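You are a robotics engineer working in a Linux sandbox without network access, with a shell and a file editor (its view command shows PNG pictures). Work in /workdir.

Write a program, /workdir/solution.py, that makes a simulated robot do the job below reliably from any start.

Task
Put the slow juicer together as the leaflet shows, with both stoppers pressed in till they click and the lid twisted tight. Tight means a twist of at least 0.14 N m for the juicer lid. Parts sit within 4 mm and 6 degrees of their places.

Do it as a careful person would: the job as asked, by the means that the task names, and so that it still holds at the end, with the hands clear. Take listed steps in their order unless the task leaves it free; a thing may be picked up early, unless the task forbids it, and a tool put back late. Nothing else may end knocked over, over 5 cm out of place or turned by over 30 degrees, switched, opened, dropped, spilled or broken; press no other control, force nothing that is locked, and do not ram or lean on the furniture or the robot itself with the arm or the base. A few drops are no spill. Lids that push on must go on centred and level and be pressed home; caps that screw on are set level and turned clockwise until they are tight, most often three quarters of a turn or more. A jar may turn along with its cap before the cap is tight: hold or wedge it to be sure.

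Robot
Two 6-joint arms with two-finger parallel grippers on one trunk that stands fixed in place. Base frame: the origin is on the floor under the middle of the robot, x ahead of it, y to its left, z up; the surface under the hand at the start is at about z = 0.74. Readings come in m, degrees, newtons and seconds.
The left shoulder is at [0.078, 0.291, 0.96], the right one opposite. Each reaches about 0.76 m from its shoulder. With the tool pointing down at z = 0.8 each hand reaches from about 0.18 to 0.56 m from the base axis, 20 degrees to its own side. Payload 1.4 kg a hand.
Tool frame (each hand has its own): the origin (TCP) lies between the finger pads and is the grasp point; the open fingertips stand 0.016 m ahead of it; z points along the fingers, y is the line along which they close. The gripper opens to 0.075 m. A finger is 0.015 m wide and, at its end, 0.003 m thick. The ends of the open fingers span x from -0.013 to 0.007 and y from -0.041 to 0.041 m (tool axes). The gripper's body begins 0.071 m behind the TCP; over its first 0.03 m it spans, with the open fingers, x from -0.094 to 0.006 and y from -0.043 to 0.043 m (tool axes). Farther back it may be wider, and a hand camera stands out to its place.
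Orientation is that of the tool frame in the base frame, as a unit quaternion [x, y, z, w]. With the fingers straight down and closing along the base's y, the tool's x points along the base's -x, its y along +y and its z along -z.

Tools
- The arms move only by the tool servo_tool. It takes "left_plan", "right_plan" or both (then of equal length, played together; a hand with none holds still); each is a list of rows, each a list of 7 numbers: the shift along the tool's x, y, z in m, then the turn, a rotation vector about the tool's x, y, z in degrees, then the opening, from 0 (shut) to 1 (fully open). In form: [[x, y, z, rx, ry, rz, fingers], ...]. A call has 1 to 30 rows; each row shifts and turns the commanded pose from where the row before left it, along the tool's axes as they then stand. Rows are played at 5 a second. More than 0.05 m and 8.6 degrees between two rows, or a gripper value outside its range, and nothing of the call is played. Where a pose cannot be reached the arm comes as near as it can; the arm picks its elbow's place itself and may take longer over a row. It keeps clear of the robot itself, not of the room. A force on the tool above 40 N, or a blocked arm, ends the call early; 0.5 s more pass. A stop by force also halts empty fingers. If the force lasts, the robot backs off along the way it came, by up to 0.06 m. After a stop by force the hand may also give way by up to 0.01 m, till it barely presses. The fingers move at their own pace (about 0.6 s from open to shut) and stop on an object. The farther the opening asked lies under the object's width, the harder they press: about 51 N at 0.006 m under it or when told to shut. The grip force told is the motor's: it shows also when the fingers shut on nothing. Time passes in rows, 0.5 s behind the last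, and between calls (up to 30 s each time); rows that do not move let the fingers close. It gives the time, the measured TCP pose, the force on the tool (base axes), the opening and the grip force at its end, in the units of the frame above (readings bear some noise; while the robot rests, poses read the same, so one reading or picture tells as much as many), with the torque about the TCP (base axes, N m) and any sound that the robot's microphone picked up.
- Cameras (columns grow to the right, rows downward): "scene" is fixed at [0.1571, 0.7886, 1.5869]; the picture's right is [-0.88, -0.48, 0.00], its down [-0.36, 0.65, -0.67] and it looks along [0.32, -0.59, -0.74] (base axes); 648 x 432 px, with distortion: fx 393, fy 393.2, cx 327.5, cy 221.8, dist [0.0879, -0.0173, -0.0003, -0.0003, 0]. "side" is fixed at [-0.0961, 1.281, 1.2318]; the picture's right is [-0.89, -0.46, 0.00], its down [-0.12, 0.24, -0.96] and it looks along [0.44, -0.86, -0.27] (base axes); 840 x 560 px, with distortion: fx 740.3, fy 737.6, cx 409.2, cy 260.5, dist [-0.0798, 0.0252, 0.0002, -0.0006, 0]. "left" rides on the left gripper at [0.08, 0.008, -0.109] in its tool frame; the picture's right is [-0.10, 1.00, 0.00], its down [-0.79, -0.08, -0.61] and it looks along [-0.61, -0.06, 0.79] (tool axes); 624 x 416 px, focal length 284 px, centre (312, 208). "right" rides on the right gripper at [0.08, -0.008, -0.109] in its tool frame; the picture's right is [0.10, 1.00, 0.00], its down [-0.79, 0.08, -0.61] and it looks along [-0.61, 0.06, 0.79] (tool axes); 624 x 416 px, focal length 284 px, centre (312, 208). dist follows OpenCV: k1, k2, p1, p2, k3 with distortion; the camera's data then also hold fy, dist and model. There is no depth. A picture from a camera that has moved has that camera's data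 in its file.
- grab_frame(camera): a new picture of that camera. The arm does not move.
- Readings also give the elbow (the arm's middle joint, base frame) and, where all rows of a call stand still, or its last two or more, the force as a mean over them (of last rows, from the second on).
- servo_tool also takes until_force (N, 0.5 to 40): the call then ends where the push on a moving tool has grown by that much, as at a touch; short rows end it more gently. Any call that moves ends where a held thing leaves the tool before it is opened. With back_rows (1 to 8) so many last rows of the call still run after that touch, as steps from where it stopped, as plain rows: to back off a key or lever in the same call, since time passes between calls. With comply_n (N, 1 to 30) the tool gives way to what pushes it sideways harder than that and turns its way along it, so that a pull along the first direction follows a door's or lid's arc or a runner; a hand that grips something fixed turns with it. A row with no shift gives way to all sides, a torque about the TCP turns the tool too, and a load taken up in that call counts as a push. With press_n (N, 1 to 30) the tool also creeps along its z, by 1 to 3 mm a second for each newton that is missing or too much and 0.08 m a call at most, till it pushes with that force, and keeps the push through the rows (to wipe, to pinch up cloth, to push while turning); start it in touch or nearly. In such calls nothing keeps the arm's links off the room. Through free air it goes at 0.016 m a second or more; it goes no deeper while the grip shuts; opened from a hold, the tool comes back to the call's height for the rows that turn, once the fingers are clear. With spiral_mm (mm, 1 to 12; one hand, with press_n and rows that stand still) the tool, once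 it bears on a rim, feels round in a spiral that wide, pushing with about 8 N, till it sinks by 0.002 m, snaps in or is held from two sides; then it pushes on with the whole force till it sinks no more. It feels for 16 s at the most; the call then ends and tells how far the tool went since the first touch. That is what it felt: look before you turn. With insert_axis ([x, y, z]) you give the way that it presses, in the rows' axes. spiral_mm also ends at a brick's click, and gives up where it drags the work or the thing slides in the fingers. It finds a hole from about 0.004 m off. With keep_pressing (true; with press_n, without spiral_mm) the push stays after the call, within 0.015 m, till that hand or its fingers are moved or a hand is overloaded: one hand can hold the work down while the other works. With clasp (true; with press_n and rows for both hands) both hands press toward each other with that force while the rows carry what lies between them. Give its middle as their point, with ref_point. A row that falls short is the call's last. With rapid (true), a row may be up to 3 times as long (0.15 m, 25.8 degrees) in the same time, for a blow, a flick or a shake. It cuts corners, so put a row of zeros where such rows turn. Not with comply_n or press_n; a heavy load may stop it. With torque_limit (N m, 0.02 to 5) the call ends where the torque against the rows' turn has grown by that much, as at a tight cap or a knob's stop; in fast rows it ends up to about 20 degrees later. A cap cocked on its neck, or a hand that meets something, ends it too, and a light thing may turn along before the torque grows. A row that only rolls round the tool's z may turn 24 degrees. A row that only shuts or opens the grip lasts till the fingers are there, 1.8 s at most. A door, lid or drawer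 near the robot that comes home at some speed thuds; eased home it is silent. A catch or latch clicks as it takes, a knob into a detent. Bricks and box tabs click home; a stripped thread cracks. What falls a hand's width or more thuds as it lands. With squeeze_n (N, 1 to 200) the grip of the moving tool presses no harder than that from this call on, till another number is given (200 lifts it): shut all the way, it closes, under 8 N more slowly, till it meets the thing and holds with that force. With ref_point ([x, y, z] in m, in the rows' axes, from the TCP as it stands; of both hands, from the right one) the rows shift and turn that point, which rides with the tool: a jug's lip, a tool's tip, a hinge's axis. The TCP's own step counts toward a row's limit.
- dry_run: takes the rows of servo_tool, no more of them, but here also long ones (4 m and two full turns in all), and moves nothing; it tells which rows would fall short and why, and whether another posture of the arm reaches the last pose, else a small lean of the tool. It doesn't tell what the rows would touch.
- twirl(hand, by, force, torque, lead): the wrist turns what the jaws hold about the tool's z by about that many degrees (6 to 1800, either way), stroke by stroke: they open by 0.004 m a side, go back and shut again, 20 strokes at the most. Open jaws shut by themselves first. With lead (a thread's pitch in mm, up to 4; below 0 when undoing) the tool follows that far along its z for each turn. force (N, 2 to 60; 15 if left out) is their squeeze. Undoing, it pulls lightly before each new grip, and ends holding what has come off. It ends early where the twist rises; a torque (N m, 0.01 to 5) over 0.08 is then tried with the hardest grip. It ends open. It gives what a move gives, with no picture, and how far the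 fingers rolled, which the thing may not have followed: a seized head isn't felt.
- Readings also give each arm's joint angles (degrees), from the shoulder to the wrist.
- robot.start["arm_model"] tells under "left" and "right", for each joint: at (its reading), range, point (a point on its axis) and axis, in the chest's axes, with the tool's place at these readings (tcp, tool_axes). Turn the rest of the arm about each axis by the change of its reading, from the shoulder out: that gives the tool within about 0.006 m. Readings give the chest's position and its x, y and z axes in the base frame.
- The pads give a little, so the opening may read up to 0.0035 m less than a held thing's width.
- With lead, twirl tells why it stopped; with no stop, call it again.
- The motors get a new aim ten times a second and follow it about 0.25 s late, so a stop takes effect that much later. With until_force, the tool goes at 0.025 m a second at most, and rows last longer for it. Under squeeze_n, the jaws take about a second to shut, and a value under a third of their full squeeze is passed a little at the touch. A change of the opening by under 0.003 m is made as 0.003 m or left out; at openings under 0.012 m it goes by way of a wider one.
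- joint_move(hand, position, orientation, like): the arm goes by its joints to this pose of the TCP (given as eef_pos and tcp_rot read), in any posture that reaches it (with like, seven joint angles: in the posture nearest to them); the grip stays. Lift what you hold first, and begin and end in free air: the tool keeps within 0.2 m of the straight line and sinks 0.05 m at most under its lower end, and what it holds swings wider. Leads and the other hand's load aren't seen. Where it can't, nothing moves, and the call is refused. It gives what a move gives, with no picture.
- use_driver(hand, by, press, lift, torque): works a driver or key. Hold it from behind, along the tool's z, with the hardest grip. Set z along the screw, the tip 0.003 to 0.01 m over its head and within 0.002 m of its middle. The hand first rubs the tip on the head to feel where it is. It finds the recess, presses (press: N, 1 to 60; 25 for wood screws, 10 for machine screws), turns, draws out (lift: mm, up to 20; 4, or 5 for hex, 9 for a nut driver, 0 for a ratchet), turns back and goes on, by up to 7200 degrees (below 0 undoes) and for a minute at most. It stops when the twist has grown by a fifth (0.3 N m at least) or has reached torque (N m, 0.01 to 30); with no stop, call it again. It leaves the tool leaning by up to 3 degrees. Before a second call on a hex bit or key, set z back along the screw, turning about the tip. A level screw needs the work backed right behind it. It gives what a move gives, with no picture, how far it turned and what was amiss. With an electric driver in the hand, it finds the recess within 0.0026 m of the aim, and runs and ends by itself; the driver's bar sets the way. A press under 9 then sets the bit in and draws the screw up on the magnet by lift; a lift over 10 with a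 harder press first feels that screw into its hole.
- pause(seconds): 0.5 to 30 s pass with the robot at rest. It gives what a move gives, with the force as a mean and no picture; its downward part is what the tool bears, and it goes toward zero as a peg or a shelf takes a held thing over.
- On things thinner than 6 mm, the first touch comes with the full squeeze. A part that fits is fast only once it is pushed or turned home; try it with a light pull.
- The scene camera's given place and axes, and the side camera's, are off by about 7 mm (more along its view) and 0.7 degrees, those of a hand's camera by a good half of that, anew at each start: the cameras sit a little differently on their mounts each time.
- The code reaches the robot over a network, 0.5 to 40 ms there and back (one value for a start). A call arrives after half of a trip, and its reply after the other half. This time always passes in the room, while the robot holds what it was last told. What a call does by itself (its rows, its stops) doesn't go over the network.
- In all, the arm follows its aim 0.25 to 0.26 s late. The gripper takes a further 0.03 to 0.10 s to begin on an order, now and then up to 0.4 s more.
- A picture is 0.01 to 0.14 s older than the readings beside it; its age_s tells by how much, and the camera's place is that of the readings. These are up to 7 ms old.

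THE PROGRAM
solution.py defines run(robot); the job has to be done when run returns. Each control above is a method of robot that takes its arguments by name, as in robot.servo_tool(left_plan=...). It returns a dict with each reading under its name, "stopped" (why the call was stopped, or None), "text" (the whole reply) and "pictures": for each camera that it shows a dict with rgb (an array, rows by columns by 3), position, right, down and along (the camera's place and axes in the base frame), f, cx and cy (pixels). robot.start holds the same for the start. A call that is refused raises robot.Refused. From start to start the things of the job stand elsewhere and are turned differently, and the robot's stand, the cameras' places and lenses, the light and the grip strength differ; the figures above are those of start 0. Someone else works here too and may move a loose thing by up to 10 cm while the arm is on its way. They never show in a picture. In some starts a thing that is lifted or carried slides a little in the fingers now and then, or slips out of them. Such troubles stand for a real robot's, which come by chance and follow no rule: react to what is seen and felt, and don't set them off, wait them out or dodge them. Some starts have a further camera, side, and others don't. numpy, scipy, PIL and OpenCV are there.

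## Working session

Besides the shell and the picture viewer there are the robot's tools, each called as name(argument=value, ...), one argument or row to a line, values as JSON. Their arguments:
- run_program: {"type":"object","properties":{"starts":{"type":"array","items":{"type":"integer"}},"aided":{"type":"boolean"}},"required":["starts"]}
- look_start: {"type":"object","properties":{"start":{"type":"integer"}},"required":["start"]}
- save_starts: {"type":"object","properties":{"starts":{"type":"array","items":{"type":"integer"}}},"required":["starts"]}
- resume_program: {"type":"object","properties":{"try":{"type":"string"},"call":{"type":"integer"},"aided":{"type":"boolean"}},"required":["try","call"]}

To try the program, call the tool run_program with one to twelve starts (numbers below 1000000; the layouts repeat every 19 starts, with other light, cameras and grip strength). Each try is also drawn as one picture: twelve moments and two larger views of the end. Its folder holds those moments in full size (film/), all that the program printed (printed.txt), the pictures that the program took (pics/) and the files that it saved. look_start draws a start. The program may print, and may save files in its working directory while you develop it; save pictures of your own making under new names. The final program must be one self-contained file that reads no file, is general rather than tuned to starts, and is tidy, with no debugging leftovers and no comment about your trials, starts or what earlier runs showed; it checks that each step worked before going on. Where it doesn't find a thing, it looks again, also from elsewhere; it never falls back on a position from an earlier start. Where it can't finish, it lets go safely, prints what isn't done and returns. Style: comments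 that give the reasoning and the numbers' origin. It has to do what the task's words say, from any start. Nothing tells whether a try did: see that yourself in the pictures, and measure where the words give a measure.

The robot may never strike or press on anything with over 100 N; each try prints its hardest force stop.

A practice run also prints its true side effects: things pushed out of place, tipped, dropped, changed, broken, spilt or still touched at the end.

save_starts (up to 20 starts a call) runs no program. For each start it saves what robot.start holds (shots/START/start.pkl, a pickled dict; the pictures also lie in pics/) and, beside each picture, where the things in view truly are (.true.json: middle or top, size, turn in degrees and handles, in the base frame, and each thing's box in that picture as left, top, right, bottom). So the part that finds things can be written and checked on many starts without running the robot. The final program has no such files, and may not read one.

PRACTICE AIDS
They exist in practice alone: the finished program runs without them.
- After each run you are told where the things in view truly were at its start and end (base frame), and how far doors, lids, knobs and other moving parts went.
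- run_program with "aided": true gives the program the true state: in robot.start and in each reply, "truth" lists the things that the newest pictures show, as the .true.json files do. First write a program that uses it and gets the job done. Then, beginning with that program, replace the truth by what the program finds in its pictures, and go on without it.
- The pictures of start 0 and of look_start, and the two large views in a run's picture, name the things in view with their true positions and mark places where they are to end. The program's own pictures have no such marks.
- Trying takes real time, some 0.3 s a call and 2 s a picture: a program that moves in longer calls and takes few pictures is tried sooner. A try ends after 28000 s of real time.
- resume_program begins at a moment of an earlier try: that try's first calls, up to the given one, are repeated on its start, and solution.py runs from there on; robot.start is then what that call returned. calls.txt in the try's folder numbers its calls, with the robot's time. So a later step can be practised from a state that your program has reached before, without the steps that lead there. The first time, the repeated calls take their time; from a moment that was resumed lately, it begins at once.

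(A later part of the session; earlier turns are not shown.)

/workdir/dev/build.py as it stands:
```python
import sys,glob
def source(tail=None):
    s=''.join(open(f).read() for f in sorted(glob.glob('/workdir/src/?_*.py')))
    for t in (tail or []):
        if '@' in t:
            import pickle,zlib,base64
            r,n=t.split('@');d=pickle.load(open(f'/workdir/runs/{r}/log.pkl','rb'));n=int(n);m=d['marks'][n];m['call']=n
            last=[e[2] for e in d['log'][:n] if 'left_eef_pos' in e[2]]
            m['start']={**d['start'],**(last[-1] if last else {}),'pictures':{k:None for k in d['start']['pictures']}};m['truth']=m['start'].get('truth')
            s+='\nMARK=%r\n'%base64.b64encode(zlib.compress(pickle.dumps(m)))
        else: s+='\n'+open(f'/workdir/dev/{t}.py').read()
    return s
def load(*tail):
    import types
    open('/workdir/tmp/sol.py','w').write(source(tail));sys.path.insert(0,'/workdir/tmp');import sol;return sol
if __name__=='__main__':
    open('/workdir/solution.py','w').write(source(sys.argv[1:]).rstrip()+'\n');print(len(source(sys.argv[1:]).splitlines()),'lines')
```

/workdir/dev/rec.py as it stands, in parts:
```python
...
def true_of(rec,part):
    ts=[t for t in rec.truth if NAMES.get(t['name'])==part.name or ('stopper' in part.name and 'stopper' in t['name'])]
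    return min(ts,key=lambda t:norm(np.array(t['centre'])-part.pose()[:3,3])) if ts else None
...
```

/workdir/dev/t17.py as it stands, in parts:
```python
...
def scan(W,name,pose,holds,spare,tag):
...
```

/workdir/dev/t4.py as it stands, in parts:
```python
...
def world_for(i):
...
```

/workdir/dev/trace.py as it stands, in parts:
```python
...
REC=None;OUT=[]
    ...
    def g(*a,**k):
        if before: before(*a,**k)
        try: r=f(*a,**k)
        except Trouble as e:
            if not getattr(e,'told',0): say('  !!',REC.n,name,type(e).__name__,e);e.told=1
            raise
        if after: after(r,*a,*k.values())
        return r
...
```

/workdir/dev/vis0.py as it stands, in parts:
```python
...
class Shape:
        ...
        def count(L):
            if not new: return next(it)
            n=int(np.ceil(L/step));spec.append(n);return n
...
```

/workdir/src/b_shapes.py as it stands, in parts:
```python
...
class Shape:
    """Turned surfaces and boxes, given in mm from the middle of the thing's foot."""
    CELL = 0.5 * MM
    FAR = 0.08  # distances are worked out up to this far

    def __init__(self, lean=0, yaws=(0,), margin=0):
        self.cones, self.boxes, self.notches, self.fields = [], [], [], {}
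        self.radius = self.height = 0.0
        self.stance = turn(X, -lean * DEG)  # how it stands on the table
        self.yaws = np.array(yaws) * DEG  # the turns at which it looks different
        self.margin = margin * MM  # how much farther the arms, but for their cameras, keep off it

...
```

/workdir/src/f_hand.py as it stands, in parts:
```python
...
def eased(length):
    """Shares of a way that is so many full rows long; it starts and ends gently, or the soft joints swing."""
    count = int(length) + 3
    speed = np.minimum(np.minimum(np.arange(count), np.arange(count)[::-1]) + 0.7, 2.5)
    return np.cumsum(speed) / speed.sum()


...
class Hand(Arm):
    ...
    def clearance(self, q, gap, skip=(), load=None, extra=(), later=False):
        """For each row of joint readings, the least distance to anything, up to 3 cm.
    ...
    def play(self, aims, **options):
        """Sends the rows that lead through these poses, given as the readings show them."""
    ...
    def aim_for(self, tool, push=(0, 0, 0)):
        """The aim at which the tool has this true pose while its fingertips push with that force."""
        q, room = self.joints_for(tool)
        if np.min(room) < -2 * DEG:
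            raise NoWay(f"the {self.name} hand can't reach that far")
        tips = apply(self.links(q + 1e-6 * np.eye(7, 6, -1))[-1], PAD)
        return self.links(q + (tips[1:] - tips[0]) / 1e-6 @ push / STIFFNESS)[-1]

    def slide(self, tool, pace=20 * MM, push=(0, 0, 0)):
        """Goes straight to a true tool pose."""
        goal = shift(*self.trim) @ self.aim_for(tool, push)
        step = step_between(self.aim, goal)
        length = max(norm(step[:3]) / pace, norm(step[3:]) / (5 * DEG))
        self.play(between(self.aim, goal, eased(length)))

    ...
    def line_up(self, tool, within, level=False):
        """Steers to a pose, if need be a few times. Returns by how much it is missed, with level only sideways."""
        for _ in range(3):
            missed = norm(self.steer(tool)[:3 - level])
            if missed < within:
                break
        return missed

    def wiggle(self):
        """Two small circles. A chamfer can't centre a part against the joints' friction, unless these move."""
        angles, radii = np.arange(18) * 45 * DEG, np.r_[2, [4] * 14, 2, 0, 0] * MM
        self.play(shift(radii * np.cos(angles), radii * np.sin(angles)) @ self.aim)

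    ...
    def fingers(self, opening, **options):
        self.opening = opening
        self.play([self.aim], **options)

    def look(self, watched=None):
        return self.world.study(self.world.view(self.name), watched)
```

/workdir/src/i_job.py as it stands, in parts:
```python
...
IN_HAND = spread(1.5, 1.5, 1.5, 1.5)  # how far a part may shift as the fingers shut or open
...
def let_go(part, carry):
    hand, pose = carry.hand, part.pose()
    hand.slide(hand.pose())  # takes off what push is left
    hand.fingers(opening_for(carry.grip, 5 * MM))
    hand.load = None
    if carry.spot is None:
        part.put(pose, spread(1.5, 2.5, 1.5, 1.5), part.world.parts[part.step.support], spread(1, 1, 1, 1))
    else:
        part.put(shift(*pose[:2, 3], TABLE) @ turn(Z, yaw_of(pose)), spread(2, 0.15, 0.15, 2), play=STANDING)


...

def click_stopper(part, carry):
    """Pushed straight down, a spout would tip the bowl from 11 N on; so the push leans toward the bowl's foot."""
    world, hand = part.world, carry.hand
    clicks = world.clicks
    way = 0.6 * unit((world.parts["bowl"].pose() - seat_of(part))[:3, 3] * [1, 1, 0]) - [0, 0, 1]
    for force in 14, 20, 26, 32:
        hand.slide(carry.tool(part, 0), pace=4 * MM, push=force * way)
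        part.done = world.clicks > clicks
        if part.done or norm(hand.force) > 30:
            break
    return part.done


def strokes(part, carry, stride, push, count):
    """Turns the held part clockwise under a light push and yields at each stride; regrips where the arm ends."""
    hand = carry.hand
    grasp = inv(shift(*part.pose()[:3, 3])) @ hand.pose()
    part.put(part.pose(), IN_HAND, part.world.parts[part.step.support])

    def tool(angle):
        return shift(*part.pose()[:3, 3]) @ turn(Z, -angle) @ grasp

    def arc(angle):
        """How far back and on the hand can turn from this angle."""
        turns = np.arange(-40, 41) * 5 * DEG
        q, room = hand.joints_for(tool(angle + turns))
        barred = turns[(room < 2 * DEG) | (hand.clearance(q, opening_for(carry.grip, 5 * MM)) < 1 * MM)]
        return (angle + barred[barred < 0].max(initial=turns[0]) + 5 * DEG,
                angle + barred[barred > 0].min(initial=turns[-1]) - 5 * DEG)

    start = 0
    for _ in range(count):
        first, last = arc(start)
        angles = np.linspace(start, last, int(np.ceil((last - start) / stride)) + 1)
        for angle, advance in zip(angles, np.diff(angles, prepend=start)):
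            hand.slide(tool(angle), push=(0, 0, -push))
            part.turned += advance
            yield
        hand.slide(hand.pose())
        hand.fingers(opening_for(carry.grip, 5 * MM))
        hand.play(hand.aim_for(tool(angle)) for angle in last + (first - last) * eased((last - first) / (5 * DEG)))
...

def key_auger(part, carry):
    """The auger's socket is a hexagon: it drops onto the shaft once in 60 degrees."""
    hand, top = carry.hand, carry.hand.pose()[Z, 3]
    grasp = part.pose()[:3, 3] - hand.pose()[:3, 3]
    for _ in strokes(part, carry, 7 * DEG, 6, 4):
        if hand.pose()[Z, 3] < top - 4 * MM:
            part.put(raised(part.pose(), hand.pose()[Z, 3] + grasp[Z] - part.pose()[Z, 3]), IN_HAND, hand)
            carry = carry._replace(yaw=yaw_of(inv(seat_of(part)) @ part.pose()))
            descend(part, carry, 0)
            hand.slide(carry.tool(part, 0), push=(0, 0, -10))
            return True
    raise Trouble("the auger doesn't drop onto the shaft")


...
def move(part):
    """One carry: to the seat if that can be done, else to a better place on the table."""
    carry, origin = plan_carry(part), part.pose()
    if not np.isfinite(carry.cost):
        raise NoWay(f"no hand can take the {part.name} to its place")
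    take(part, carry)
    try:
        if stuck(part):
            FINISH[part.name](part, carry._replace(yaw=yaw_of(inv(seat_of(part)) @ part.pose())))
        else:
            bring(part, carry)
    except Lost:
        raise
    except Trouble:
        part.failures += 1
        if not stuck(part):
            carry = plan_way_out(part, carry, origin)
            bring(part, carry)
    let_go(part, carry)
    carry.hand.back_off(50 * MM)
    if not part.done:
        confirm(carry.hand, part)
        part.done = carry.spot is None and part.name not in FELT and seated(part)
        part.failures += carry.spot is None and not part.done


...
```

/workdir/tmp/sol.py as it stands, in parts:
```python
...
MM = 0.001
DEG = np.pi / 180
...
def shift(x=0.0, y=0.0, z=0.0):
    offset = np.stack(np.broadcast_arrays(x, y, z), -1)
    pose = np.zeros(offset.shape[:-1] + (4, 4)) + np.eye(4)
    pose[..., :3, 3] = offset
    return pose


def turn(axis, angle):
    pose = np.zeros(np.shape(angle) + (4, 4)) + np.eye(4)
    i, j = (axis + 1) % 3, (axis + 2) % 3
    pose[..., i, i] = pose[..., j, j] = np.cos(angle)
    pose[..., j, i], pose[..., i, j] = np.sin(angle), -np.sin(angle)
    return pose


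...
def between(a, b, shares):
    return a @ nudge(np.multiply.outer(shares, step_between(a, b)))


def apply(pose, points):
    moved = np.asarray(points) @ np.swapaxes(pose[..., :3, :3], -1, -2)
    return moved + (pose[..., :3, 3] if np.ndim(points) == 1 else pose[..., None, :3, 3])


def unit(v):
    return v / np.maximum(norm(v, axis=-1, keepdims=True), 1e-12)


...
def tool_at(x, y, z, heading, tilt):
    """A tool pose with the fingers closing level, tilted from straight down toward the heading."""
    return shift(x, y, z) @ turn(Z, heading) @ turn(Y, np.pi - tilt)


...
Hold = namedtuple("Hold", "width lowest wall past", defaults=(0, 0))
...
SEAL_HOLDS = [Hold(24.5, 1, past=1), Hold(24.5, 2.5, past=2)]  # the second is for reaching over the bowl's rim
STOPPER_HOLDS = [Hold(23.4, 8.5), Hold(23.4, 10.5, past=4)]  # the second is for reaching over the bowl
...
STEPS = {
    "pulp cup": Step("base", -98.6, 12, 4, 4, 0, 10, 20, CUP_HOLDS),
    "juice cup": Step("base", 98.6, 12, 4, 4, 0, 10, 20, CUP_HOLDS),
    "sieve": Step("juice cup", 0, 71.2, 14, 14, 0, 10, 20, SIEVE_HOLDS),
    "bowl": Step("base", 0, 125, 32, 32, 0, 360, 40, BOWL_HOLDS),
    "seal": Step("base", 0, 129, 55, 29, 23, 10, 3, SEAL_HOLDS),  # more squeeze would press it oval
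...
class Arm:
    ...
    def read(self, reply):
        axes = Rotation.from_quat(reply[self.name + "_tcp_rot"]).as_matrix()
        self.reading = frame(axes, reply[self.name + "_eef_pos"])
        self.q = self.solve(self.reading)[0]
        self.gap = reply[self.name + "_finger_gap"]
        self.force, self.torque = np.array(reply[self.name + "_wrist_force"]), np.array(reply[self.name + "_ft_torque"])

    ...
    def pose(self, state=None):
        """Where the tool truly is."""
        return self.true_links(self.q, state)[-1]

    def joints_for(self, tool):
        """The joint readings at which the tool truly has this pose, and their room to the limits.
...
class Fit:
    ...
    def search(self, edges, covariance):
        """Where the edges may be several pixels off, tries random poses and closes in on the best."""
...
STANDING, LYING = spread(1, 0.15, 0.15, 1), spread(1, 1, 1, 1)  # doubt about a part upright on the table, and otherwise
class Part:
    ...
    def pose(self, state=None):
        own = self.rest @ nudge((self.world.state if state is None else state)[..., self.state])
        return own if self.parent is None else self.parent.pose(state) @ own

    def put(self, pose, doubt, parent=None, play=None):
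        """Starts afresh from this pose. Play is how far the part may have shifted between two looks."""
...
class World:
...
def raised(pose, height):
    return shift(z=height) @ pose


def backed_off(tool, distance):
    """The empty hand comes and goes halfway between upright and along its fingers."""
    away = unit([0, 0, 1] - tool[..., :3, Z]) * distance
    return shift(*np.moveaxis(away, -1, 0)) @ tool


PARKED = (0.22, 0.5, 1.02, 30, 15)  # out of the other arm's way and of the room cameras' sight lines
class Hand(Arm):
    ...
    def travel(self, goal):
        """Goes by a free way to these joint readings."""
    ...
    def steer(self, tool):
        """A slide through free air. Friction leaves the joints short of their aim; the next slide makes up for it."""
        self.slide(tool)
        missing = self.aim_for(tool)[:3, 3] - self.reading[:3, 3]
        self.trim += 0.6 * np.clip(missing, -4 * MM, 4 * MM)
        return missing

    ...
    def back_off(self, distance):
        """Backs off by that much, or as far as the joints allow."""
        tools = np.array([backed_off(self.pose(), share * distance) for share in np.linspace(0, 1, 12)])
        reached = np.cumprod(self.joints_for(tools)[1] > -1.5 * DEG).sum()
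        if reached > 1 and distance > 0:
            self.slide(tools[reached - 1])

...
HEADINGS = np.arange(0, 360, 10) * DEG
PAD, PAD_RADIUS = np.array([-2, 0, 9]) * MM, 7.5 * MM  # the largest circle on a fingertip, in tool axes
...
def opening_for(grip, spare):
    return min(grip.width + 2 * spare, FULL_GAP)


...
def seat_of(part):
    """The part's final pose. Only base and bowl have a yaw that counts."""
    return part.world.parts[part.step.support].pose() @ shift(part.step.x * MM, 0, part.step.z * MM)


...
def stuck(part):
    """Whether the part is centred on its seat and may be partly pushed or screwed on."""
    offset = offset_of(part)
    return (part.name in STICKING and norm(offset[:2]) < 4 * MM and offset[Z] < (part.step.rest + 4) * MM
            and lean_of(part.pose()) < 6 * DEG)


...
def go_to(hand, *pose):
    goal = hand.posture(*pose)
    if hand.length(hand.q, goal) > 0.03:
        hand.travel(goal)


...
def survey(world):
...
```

View /workdir/tmp/a.png

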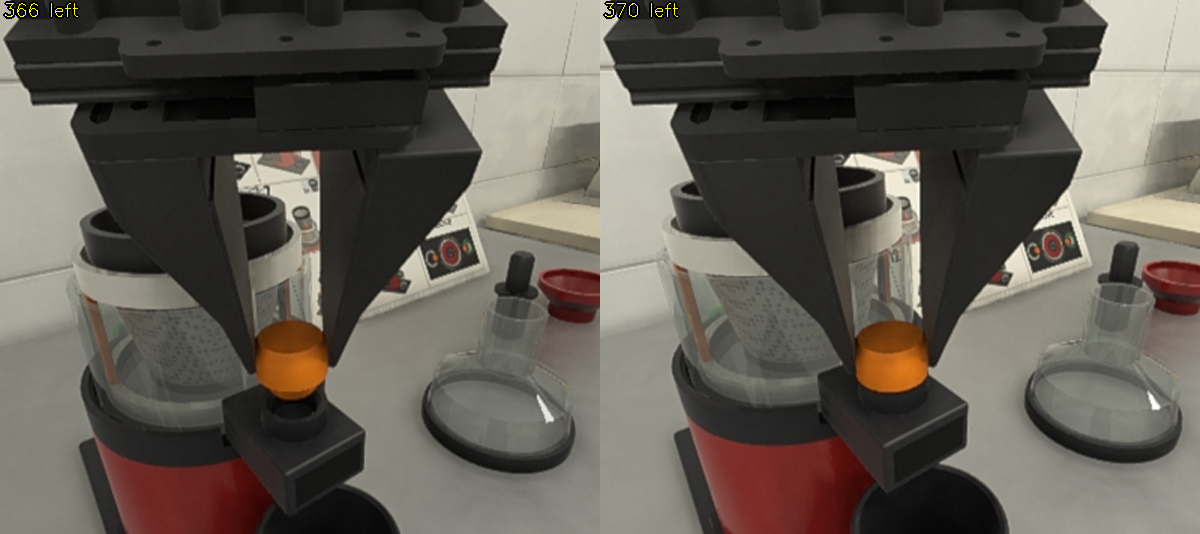

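```bash
cd /workdir; python3 - <<'E'
def edit(p,*pairs):
    s=open(p).read()
    for a,b in zip(pairs[::2],pairs[1::2]):
        assert s.count(a)==1,(p,a,s.count(a))
        s=s.replace(a,b)
    open(p,'w').write(s)
import inspect;open('dev/ed.py','w').write('''def edit(p,*pairs):
    p='/workdir/'+p;s=open(p).read()
    for a,b in zip(pairs[::2],pairs[1::2]):
        assert s.count(a)==1,(p,a,s.count(a))
        s=s.replace(a,b)
    open(p,'w').write(s)
def swap(p,start,end,new):
    p='/workdir/'+p;s=open(p).read();assert s.count(start)==1,(start,s.count(start));a=s.index(start);b=s.index(end,a+1) if end else len(s)
    open(p,'w').write(s[:a]+new+s[b:])
''')
E
cd dev; python3 - <<'E'
from ed import *
edit('src/b_shapes.py','FAR = 0.08  #','FAR = 0.1  #')
edit('src/f_hand.py','''    def wiggle(self):''','''    def relax(self):
        """Takes off what push is left."""
        self.play(between(self.aim, shift(*self.trim) @ self.reading, eased(1)))

    def wiggle(self):''')
edit('src/i_job.py','''    hand.slide(hand.pose())  # takes off what push is left
''','''    hand.relax()
''','''        if not stuck(part):
            carry = plan_way_out''','''        if part.parent is carry.hand and not stuck(part):
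            carry = plan_way_out''')
swap('src/i_job.py','def click_stopper(','def key_auger(','''def click_stopper(part, carry):
    """Pushed straight down, a spout tips the bowl from 11 N on. So the push leans toward the bowl's foot, and
    the sideways share comes first, as it has to take up the bowl's play."""
    world, hand = part.world, carry.hand
    clicks, inward = world.clicks, unit((world.parts["bowl"].pose() - seat_of(part))[:3, 3] * [1, 1, 0])
    for across, down in (8, 4), (10, 11), (11, 16), (13, 21), (16, 26), (19, 32):
        hand.slide(carry.tool(part, 0), pace=3 * MM, push=across * inward - [0, 0, down])
        part.done = world.clicks > clicks
        if part.done or norm(hand.force) > 30:
            break
    return part.done


def strokes(part, carry, stride, push, count):
    """Turns the held part clockwise under a light push and yields at each stride; regrips where the arm ends."""
    hand = carry.hand
    grasp = inv(shift(*part.pose()[:3, 3])) @ hand.pose()
    part.put(part.pose(), IN_HAND, part.world.parts[part.step.support])

    def tool(angle):
        return shift(*part.pose()[:3, 3]) @ turn(Z, -angle) @ grasp

    def farthest(angle, way):
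        """The angle up to which the hand can turn that way, with some room left for new estimates."""
        angles = angle + way * np.arange(2, 41) * 5 * DEG
        q, room = hand.joints_for(tool(angles))
        free = (room > 3 * DEG) & (hand.clearance(q, opening_for(carry.grip, 5 * MM)) > 1 * MM)
        return np.r_[angle, angles][np.cumprod(free).sum()]

    first = 0
    for _ in range(count):
        last = farthest(first, 1)
        angles = np.linspace(first, last, int(np.ceil((last - first) / stride)) + 1)
        for angle, advance in zip(angles, np.diff(angles, prepend=first)):
            hand.slide(tool(angle), push=(0, 0, -push))
            part.turned += advance
            yield
        hand.relax()
        hand.fingers(opening_for(carry.grip, 5 * MM))
        first = farthest(last, -1)
        hand.play(hand.aim_for(tool(last + (first - last) * share)) for share in eased((last - first) / (5 * DEG)))
        hand.look(part)
        hand.line_up(tool(first), 1.5 * MM)
        hand.fingers(0, squeeze_n=part.step.squeeze)


''')
E
(OMP_NUM_THREADS=1 timeout 550 python3 t4.py 1 3 6 9 11 > ../tmp/o1 2>&1 &  sleep 3; OMP_NUM_THREADS=1 timeout 550 python3 t4.py 13 15 7 10 12 16 17 18 > ../tmp/o2 2>&1; wait; cat ../tmp/o1 ../tmp/o2); cat t16.py t23.py t17.py
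```

```text
1 50s  pulpcup:l30/1 juicecu:r25/8>l35/6 sieve:l35/3 bowl:l20/6>l25/3 seal:l30/3 cage:l35/3 screen:l35/4 auger:l55/3 pulpsto:l25/1 juicest:XXX lid:l55/4 hopper:r60/5 pusher:l55/2
3 29s  pulpcup:l60/3 juicecu:r25/4>l40/1 sieve:l35/1 bowl:l35/4 seal:l35/7 cage:l45/3 screen:l45/4 auger:l65/4 pulpsto:r40/1 juicest:l35/1 lid:r75/5 hopper:r60/5 pusher:l65/2
6 12s  pulpcup:l35/1 juicecu:r35/1 sieve:r35/1 bowl:l40/5 seal:l35/7 cage:l45/3 screen:l45/4 auger:l65/4 pulpsto:l30/1 juicest:r35/2 lid:l65/4 hopper:r55/4 pusher:l65/2
9 13s  pulpcup:l70/8 juicecu:r35/1 sieve:r35/1 bowl:l50/9>l40/4 seal:r35/8 cage:l45/3 screen:l50/4 auger:l65/4 pulpsto:r50/3 juicest:r35/1 lid:r65/4 hopper:r50/4 pusher:r65/2
11 16s  pulpcup:l35/1 juicecu:r35/1 sieve:r25/1 bowl:l20/2 seal:l25/3 cage:l30/3 screen:l35/4 auger:l50/3 pulpsto:l35/1 juicest:r30/1 lid:l60/3 hopper:r50/3 pusher:l55/2
13 24s  pulpcup:l35/1 juicecu:r35/1 sieve:r35/1 bowl:l65/16>l40/5 seal:r50/16>r35/8 cage:l45/3 screen:l50/4 auger:l65/4 pulpsto:l35/1 juicest:r35/1 lid:r65/4 hopper:r50/3 pusher:r65/2
15 68s  pulpcup:l30/1 juicecu:XXX sieve:XXX bowl:l40/9>l40/5 seal:XXX cage:l50/3 screen:l50/5 auger:l65/4 pulpsto:r40/1 juicest:XXX lid:l70/4 hopper:r25/7>l55/4 pusher:r75/3
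7 14s  pulpcup:l40/1 juicecu:r30/1 sieve:r30/1 bowl:l30/3 seal:l30/3 cage:l35/3 screen:l40/4 auger:l55/3 pulpsto:l30/1 juicest:r35/1 lid:l65/4 hopper:r60/5 pusher:l60/2
10 27s  pulpcup:l25/1 juicecu:l35/6 sieve:l35/1 bowl:l20/6>l20/2 seal:l25/3 cage:l30/2 screen:l35/4 auger:l70/4 pulpsto:r45/1 juicest:l35/3 lid:l55/3 hopper:r25/5>l40/2 pusher:l55/2
12 41s  pulpcup:l50/11>l40/1 juicecu:r40/1 sieve:r40/1 bowl:l25/2 seal:l30/3 cage:l35/2 screen:l40/4 auger:l55/3 pulpsto:l40/1 juicest:l40/1 lid:l60/4 hopper:r35/6>l45/3 pusher:l55/2
16 23s  pulpcup:r65/2 juicecu:l50/2 sieve:l25/1 bowl:l30/2 seal:l30/3 cage:l35/3 screen:l35/4 auger:l55/3 pulpsto:l50/2 juicest:l30/1 lid:l60/4 hopper:r25/5>l45/2 pusher:l55/2
17 20s  pulpcup:l30/1 juicecu:r35/1 sieve:r25/1 bowl:l35/6>l30/3 seal:r30/3 cage:r35/3 screen:l40/4 auger:r45/3 pulpsto:r35/1 juicest:r30/1 lid:r50/3 hopper:r40/2 pusher:r50/1
18 20s  pulpcup:l20/1 juicecu:r30/2 sieve:r55/3 bowl:l20/3 seal:r20/8>l25/3 cage:l35/3 screen:l30/4 auger:l50/3 pulpsto:l30/1 juicest:l50/2 lid:l55/3 hopper:r55/4 pusher:l50/1
from t4 import *
ims=[]
for i in map(int,sys.argv[1:]):
    W=world_for(i);im=np.full((560,760,3),255,np.uint8);px=lambda p:np.int32(np.c_[380-p[:,1]*580,560-p[:,0]*580])
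    for p in W.known_parts():
        cv2.polylines(im,[px(footprint(apply(p.pose(),p.shape.skin))[:,0])],True,(0,0,0),1,cv2.LINE_AA)
        cv2.putText(im,p.name[:7],tuple((px(p.pose()[None,:2,3])[0]-[18,0]).tolist()),0,.35,(200,0,0),1,cv2.LINE_AA)
    for n in('pulp cup','juice cup'):
        cv2.circle(im,tuple(px(seat_of(W.parts[n])[None,:2,3])[0].tolist()),16,(0,0,0) if n[0]=='p' else (0,180,0),2)
    for h in W.arms:
        for r in(.49,.62,.72): cv2.circle(im,tuple(px(h.shoulder[None,:2])[0].tolist()),int(r*580),(150,150,255),1)
    cv2.putText(im,str(i),(10,25),0,.8,(0,0,0),2);ims.append(im[:480,60:700])
    print(i,{n:(np.round(W.parts[n].pose()[:2,3]*1000).astype(int).tolist(),int(yaw_of(W.parts[n].pose())/DEG)) for n in('base','bowl','pulp cup')})
cv2.imwrite('/workdir/tmp/a.png',np.hstack(ims))
from t4 import *
CRIT=['pulp cup','juice cup','sieve','seal','pulp stopper','juice stopper','lid']
def costs(W,spare=3):
    for n in STEPS: W.parts[n].known=False
    keep=[(p,p.rest) for p in W.parts.values()];out=[]
    for n in STEPS: p=W.parts[n];p.put(shift(-1,0,0),STANDING)
    for n in STEPS:
        p=W.parts[n]
        if n in CRIT:
            g=grips_for(p);c=np.array([stance_costs(h,p,seat_of(p),g,(p.step.over+15)*MM,spare*MM) for h in W.arms])+np.array([[x.cost] for x in g])
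            out.append('%5.1f/%-3d'%(c.min(),np.isfinite(c).sum()))
        p.put(seat_of(p),STANDING)
    return ' '.join(out)
if __name__=='__main__':
  print(CRIT)
  for a in sys.argv[1:]:
    i,dx,dy,dw=(list(map(int,a.split(',')))+[0,0,0])[:4];W=world_for(i);W.base.put(shift(dx*MM,dy*MM)@W.base.pose()@turn(Z,dw*DEG),STANDING);print('%-16s'%a,costs(W),flush=True)
from t4 import *
def scan(W,name,pose,holds,spare,tag):
    p=W.parts[name]
    for hand in W.arms:
      for hold in holds:
        width,lowest,wall,past=np.array(hold)*MM
        T,H,O=(g.ravel() for g in np.meshgrid(np.arange(-80,96,2.5)*DEG,np.arange(0,360,2.5)*DEG,sorted({-wall,wall})))
        tools=pose@turn(Z,H-yaw_of(pose))@tool_at(past,O,lowest+PAD_RADIUS*(abs(np.cos(T))+abs(np.sin(T))),0,T)@shift(*-PAD)
        q,room=hand.joints_for(tools);i=np.flatnonzero(room>-3*DEG)
        if not len(i): print(tag,hand.name,hold,'no reach');continue
        c=hand.clearance(q[i],min(width+2*spare,.075),skip=[p],extra=[(p.shape,pose)],later=True)
        s=np.minimum(c/MM,room[i]/DEG+1);k=s.argmax()
        print(tag,hand.name,tuple(hold),'n%d'%(s>1).sum(),'clear %.1f room %.1f tilt %.0f head %.0f'%(c[k]/MM,room[i][k]/DEG,T[i][k]/DEG,wrap(H[i][k])/DEG),np.round(q[i][k]/DEG))
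if __name__=='__main__':
    W=world_for(9);scan(W,'pulp cup',W.parts['pulp cup'].pose(),[Hold(56.5,63),Hold(56.5,70,0,-4),Hold(56.5,74,0,-6)],6*MM,'9')
    W=world_for(13);scan(W,'bowl',W.parts['bowl'].pose(),[Hold(3,39,52.6),Hold(3,48,52.6,-4)],9*MM,'13')
    W=world_for(15);p=W.parts['juice cup'];scan(W,'juice cup',seat_of(p),[Hold(56.5,63),Hold(56.5,72,0,-4),Hold(3,74,26.8)],4*MM,'15c')
    p.put(seat_of(p),STANDING);p=W.parts['sieve'];scan(W,'sieve',seat_of(p),[Hold(57.6,15),Hold(57.6,17,0,-4)],4*MM,'15s')
    for n in('pulp cup','sieve','bowl','cage','screen','auger'): W.parts[n].put(seat_of(W.parts[n]),STANDING)
    p=W.parts['juice stopper'];scan(W,p.name,seat_of(p),STOPPER_HOLDS,4*MM,'15t')
```

```bash
cd /workdir/dev; OMP_NUM_THREADS=1 timeout 300 python3 t16.py 1 15; cat > t26.py <<'E'
from t17 import *
for i in (1,15):
    W=world_for(i)
    for n in STEPS:
        p=W.parts[n]
        if n=='juice stopper':
            for sp in (5,3): scan(W,n,seat_of(p),STOPPER_HOLDS+[Hold(23.4,12,0,7)],sp*MM,'%d st %d'%(i,sp))
        if n=='seal' and i==15: scan(W,n,raised(seat_of(p),6*MM),SEAL_HOLDS,3*MM,'%d seal'%i)
        p.put(seat_of(p),STANDING)
E
OMP_NUM_THREADS=1 timeout 500 python3 t26.py | grep -v 'no reach'
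```

```text
1 {'base': ([550, 101], 5), 'bowl': ([602, 351], -140), 'pulp cup': ([383, 235], 14)}
15 {'base': ([621, 42], 1), 'bowl': ([712, 285], 178), 'pulp cup': ([326, -199], -99)}
1 st 5 left (23.4, 8.5, 0, 0) n62 clear 5.0 room 7.5 tilt 78 head -85 [  3.  68.  39.  40.  15. -56.]
1 st 5 left (23.4, 10.5, 0, 4) n62 clear 4.5 room 3.9 tilt 82 head -88 [  3.  71.  37.  37.   9. -54.]
1 st 5 left (23.4, 12, 0, 7) n64 clear 5.0 room 4.1 tilt -75 head 95 [  1.  78.  33.  49.  16. 111.]
1 st 5 right (23.4, 8.5, 0, 0) n0 clear 0.5 room 0.1 tilt 90 head 88 [ 23.  88.  23. -21.  25.   1.]
1 st 5 right (23.4, 10.5, 0, 4) n0 clear 0.0 room -0.8 tilt 70 head 75 [ 27.  78.  19.  20.  45. -21.]
1 st 5 right (23.4, 12, 0, 7) n0 clear 0.0 room 1.8 tilt 75 head 78 [ 26.  76.  28.   8.  41. -18.]
1 st 3 left (23.4, 8.5, 0, 0) n79 clear 3.0 room 3.0 tilt -72 head 95 [  1.  79.  31.  51.  18. 110.]
1 st 3 left (23.4, 10.5, 0, 4) n77 clear 3.0 room 3.3 tilt -75 head 95 [  1.  78.  34.  47.  16. 112.]
1 st 3 left (23.4, 12, 0, 7) n76 clear 3.3 room 3.7 tilt -58 head 100 [  2.  68.  40.  54.  34. 111.]
1 st 3 right (23.4, 8.5, 0, 0) n1 clear 1.0 room 0.1 tilt 90 head 88 [ 23.  88.  23. -21.  25.   1.]
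1 st 3 right (23.4, 10.5, 0, 4) n0 clear 0.5 room -0.9 tilt 90 head 88 [ 23.  89.  19. -19.  25.   1.]
1 st 3 right (23.4, 12, 0, 7) n0 clear 0.0 room 1.8 tilt 75 head 78 [ 26.  76.  28.   8.  41. -18.]
15 seal left (24.5, 1, 0, 1) n7 clear 1.0 room 0.2 tilt 35 head -33 [24. 68. 23. 54. 85. -7.]
15 seal left (24.5, 2.5, 0, 2) n19 clear 1.0 room 0.9 tilt 38 head -47 [ 22.  67.  25.  52.  74. -21.]
15 seal right (24.5, 1, 0, 1) n0 clear 0.0 room 1.0 tilt 50 head 0 [ 37.  70.  26.  40. 117.  26.]
15 seal right (24.5, 2.5, 0, 2) n0 clear 0.0 room 0.3 tilt 50 head 0 [ 37.  71.  23.  42. 117.  26.]
15 st 5 left (23.4, 8.5, 0, 0) n0 clear 0.0 room -0.9 tilt 88 head -77 [  8.  87.  19. -10.  21.  -6.]
15 st 5 left (23.4, 10.5, 0, 4) n0 clear 0.0 room 1.1 tilt 85 head -75 [  9.  82.  26.  -7.  24. -11.]
15 st 5 left (23.4, 12, 0, 7) n0 clear 0.0 room 0.3 tilt 85 head -75 [  9.  83.  23.  -5.  25. -11.]
15 st 5 right (23.4, 8.5, 0, 0) n0 clear 0.0 room -0.2 tilt 88 head 70 [ 17.  87.  21. -15.  37.  -3.]
15 st 5 right (23.4, 10.5, 0, 4) n0 clear -1.0 room -1.1 tilt 90 head 70 [ 17.  89.  19. -19.  37.   0.]
15 st 5 right (23.4, 12, 0, 7) n0 clear -3.5 room -2.3 tilt 90 head 70 [ 18.  89.  19. -19.  38.   0.]
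15 st 3 left (23.4, 8.5, 0, 0) n0 clear 0.0 room -0.9 tilt 88 head -77 [  8.  87.  19. -10.  21.  -6.]
15 st 3 left (23.4, 10.5, 0, 4) n0 clear 0.0 room 1.1 tilt 85 head -75 [  9.  82.  26.  -7.  24. -11.]
15 st 3 left (23.4, 12, 0, 7) n0 clear 0.0 room 0.3 tilt 85 head -75 [  9.  83.  23.  -5.  25. -11.]
15 st 3 right (23.4, 8.5, 0, 0) n0 clear 0.0 room -0.2 tilt 88 head 70 [ 17.  87.  21. -15.  37.  -3.]
15 st 3 right (23.4, 10.5, 0, 4) n0 clear -1.0 room -1.1 tilt 90 head 70 [ 17.  89.  19. -19.  37.   0.]
15 st 3 right (23.4, 12, 0, 7) n0 clear -3.5 room -2.3 tilt 90 head 70 [ 18.  89.  19. -19.  38.   0.]
```

View /workdir/tmp/a.png

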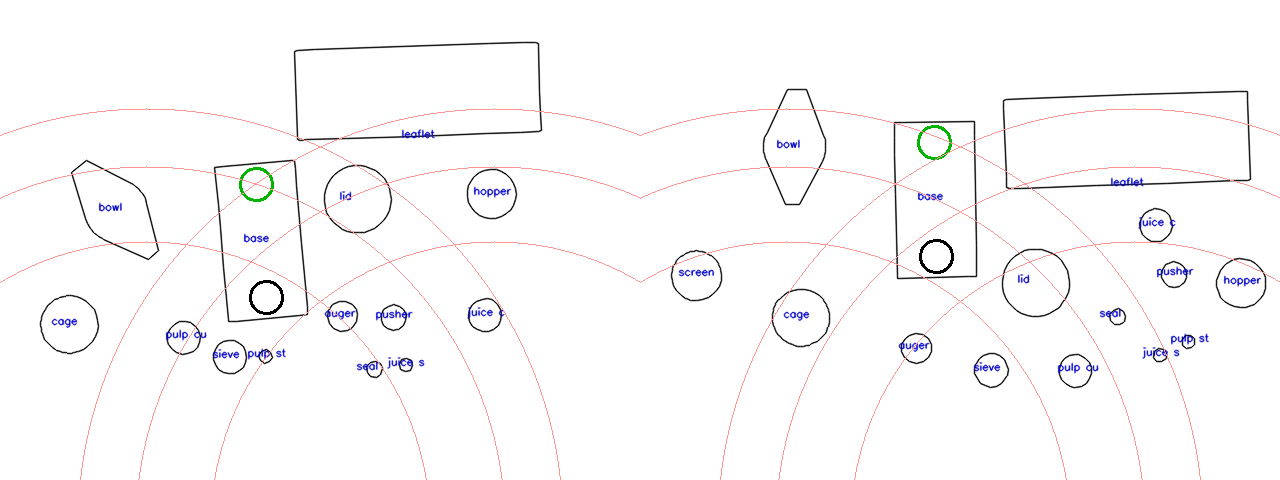

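```bash
cd /workdir; python3 - <<'E'
import pickle,glob,numpy as np,re,json
P={}
for f in glob.glob('runs/*/log.pkl'):
    s=int(re.search(r'start(\d+)',f)[1])
    if s in P: continue
    try: d=pickle.load(open(f,'rb'))
    except Exception: continue
    for t in d['start'].get('truth') or []:
        if t['name']=='juicer base': P[s]=(int(t['centre'][0]*1000),int(t['centre'][1]*1000),int(t['yaw']))
for f in glob.glob('shots/*/pics/*scene*.true.json'):
    s=int(f.split('/')[1]);j=json.load(open(f));j=j if isinstance(j,list) else j.get('things',j)
    for t in j:
        if t['name']=='juicer base': P.setdefault(s,(int(t['centre'][0]*1000),int(t['centre'][1]*1000),int(t['yaw'])))
for l in range(19): print(l,[P[s] for s in sorted(P) if s%19==l])
E
cat dev/exp11.py; cd dev; sed -i 's/spare=3/spare=4/' t23.py; OMP_NUM_THREADS=1 timeout 500 python3 t23.py 15 15,-45,0,0 15,-38,-22,18 15,-32,-32,26 15,-38,22,-18 15,-32,32,-26 15,-40,20,20 15,-32,32,26 15,-45,0,26 15,-45,0,-26 1 1,-30,0,0 1,-10,-20,18 1,-10,20,-18
```

```text
0 [(589, 145, -80), (589, 145, -80), (589, 145, -80)]
1 [(550, 101, 5), (550, 101, 5)]
2 [(427, -13, 178), (427, -13, 178), (427, -13, 178)]
3 [(591, 53, 81), (591, 53, 81), (591, 53, 81)]
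4 [(497, 2, -98), (497, 2, -98), (497, 2, -98)]
5 [(490, 110, 1), (490, 110, 1), (490, 110, 1)]
6 [(576, 33, -91), (576, 33, -91), (576, 33, -91)]
7 [(555, 76, -99), (555, 76, -99)]
8 [(456, 19, -65), (456, 19, -65), (456, 19, -65)]
9 [(570, -10, -90), (570, -10, -90), (570, -10, -90)]
10 [(549, 170, 5), (549, 170, 5)]
11 [(501, 40, -89), (501, 40, -89), (501, 40, -89)]
12 [(570, 140, -90), (570, 140, -90), (570, 140, -90)]
13 [(570, -10, -90), (570, -10, -90)]
14 [(471, 59, -86), (471, 59, -86), (471, 59, -86)]
15 [(621, 42, 1), (621, 42, 1), (621, 42, 1)]
16 [(583, 209, 116), (583, 209, 116), (583, 209, 116)]
17 [(472, -52, -91), (472, -52, -91)]
18 [(512, 89, -84), (512, 89, -84)]
# can the base be drawn by a ring of its tray
def _run(robot):
    W=World(robot);survey(W);b=W.base
    ring=min((apply(b.pose(),(s*.0986,0,.0099)) for s in(-1,1)),key=lambda r:min(norm(r[:2]-h.shoulder[:2]) for h in W.arms)+(r[1]<0)*.05)
    hand=min(W.arms,key=lambda h:norm(ring[:2]-h.shoulder[:2]));d=ring[:2]-hand.shoulder[:2];head=np.arctan2(d[1],d[0])
    tip=np.array([6,0,16.5])*MM
    def tool(p): return tool_at(*p,head,25*DEG)@shift(*-tip)
    hand.opening=4*MM;hand.travel(hand.joints_for(tool(ring+[0,0,.05]))[0]);hand.look(b)
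    hand.steer(tool(ring+[0,0,.015]));hand.look(b);hand.line_up(tool(ring+[0,0,.002]),1*MM)
    way=np.array([-1.,0,0]) if abs(wrap(yaw_of(b.pose()),np.pi))>45*DEG else unit(np.array([-.2,1,0]))
    for s in np.arange(.02,.085,.01):
        hand.slide(tool(ring+way*s),pace=6*MM,push=(0,0,-2));robot.grab_frame(camera='scene');t=true_of(REC,b)
        print('%.0f'%(s*1000),(apply(hand.pose(),tip)-ring)*1000,hand.force.round(0),np.array(t['centre'])*1000,t['yaw'],t['tilt'])
    hand.slide(raised(hand.pose(),.04))
def brief(): return ''
['pulp cup', 'juice cup', 'sieve', 'seal', 'pulp stopper', 'juice stopper', 'lid']
15                 1.5/733   inf/0     inf/0     inf/0     1.2/565   inf/0     2.0/103
15,-45,0,0         1.5/897   inf/0     inf/0     inf/0     1.2/681   inf/0     1.7/147
15,-38,-22,18      1.5/844   4.0/8     5.1/14    inf/0     1.2/612   2.9/15    1.8/142
15,-32,-32,26      1.5/763   3.5/16    3.9/22    inf/0     1.2/569   2.5/25    1.9/136
15,-38,22,-18      1.5/762   7.2/1     6.1/4     inf/0     1.2/637   3.5/8     1.7/140
15,-32,32,-26      1.5/710   4.1/7     5.0/8     inf/0     1.2/596   2.9/15    1.7/130
15,-40,20,20       1.5/842   3.7/12    4.7/16    inf/0     1.2/605   2.7/18    1.7/140
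15,-32,32,26       1.5/796   3.4/18    4.0/22    inf/0     1.2/560   2.4/26    1.7/132
15,-45,0,26        1.5/844   3.2/22    3.6/27    inf/0     1.2/601   2.3/29    1.7/148
15,-45,0,-26       1.5/762   3.5/9     4.5/16    inf/0     1.2/626   2.5/24    1.7/145
1                  1.5/871   6.3/1     2.8/7     3.0/36    1.2/726   6.5/2     1.5/164
1,-30,0,0          1.5/922   3.7/23    1.3/26    2.7/73    1.2/812   2.6/16    1.4/193
1,-10,-20,18       1.5/996   2.9/34    1.5/35    2.9/38    1.2/702   2.0/32    1.5/176
1,-10,20,-18       1.5/750   4.7/11    1.7/19    2.7/61    1.2/769   3.2/12    1.4/171
```

```bash
cd /workdir; cat > dev/exp12.py <<'E'
# can the base be drawn by pinching a ring of its tray
def _run(robot):
    W=World(robot);survey(W);b=W.base;B=b.pose()
    side=min((-1,1),key=lambda s:apply(B,(s*.0986,0,0))[0]);ring=B@shift(side*.0986)
    T,H,O=(g.ravel() for g in np.meshgrid(np.arange(0,46,5)*DEG,HEADINGS,[-.0294,.0294]))
    tools=ring@turn(Z,H)@tool_at(0,O,.0115+PAD_RADIUS*(np.cos(T)+np.sin(T)),0,T)@shift(*-PAD)
    way=np.array([-.3,1,0]) if B[1,3]<.08 else np.array([-.1,-1,0]);way=unit(way);best=(9,)
    for hand in W.arms:
        q,room=hand.joints_for(tools);room=np.minimum(room,hand.joints_for(shift(*way*.08)@tools)[1]);i=np.flatnonzero(room>8*DEG)
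        if not len(i): continue
        c=np.minimum(hand.clearance(hand.joints_for(raised(tools[i],.01))[0],.02,later=True),hand.clearance(hand.joints_for(backed_off(tools[i],.05))[0],.02,later=True))
        cost=((T[i]-20*DEG)/(40*DEG))**2+(1-abs(tools[i,:3,1]@way))+9*(c<.004)+.1*np.sum((q[i,4:]-[np.pi/2,0])**2,1)
        k=cost.argmin()
        if cost[k]<best[0]: best=(cost[k],hand,inv(B)@tools[i[k]],T[i[k]]/DEG)
    _,hand,grip,tilt=best;print(hand.name,tilt,best[0])
    go_to(hand.other,*PARKED);hand.opening=.02;hand.travel(hand.joints_for(backed_off(b.pose()@grip,.05))[0])
    for d in(24,9):
        hand.look(b);hand.steer(backed_off(b.pose()@grip,d*MM))
    hand.look(b);hand.line_up(b.pose()@grip,1*MM);hand.slide(b.pose()@grip,push=(0,0,-3));hand.fingers(0,squeeze_n=60);print('gap',hand.gap*1000)
    t0=true_of(REC,b);G=hand.pose();sgn=-np.sign(way[1])
    for s in np.arange(.01,.105,.01):
        hand.slide(shift(*way*s)@G@turn(Z,0),pace=6*MM,push=(0,0,-2));robot.grab_frame(camera=hand.name);t=true_of(REC,b)
        print('%.0f'%(s*1000),(hand.pose()-G)[:3,3]*1000,hand.force.round(0),'gap%.1f'%(hand.gap*1000),(np.array(t['centre'])-t0['centre'])*1000,t['yaw'],t['tilt'])
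        if abs(t['yaw']-t0['yaw'])>24: break
    hand.relax();hand.fingers(.02);hand.back_off(.05)
def brief(): return ''
E
python3 dev/build.py aid rec trace exp12
```

```text
1990 lines
```

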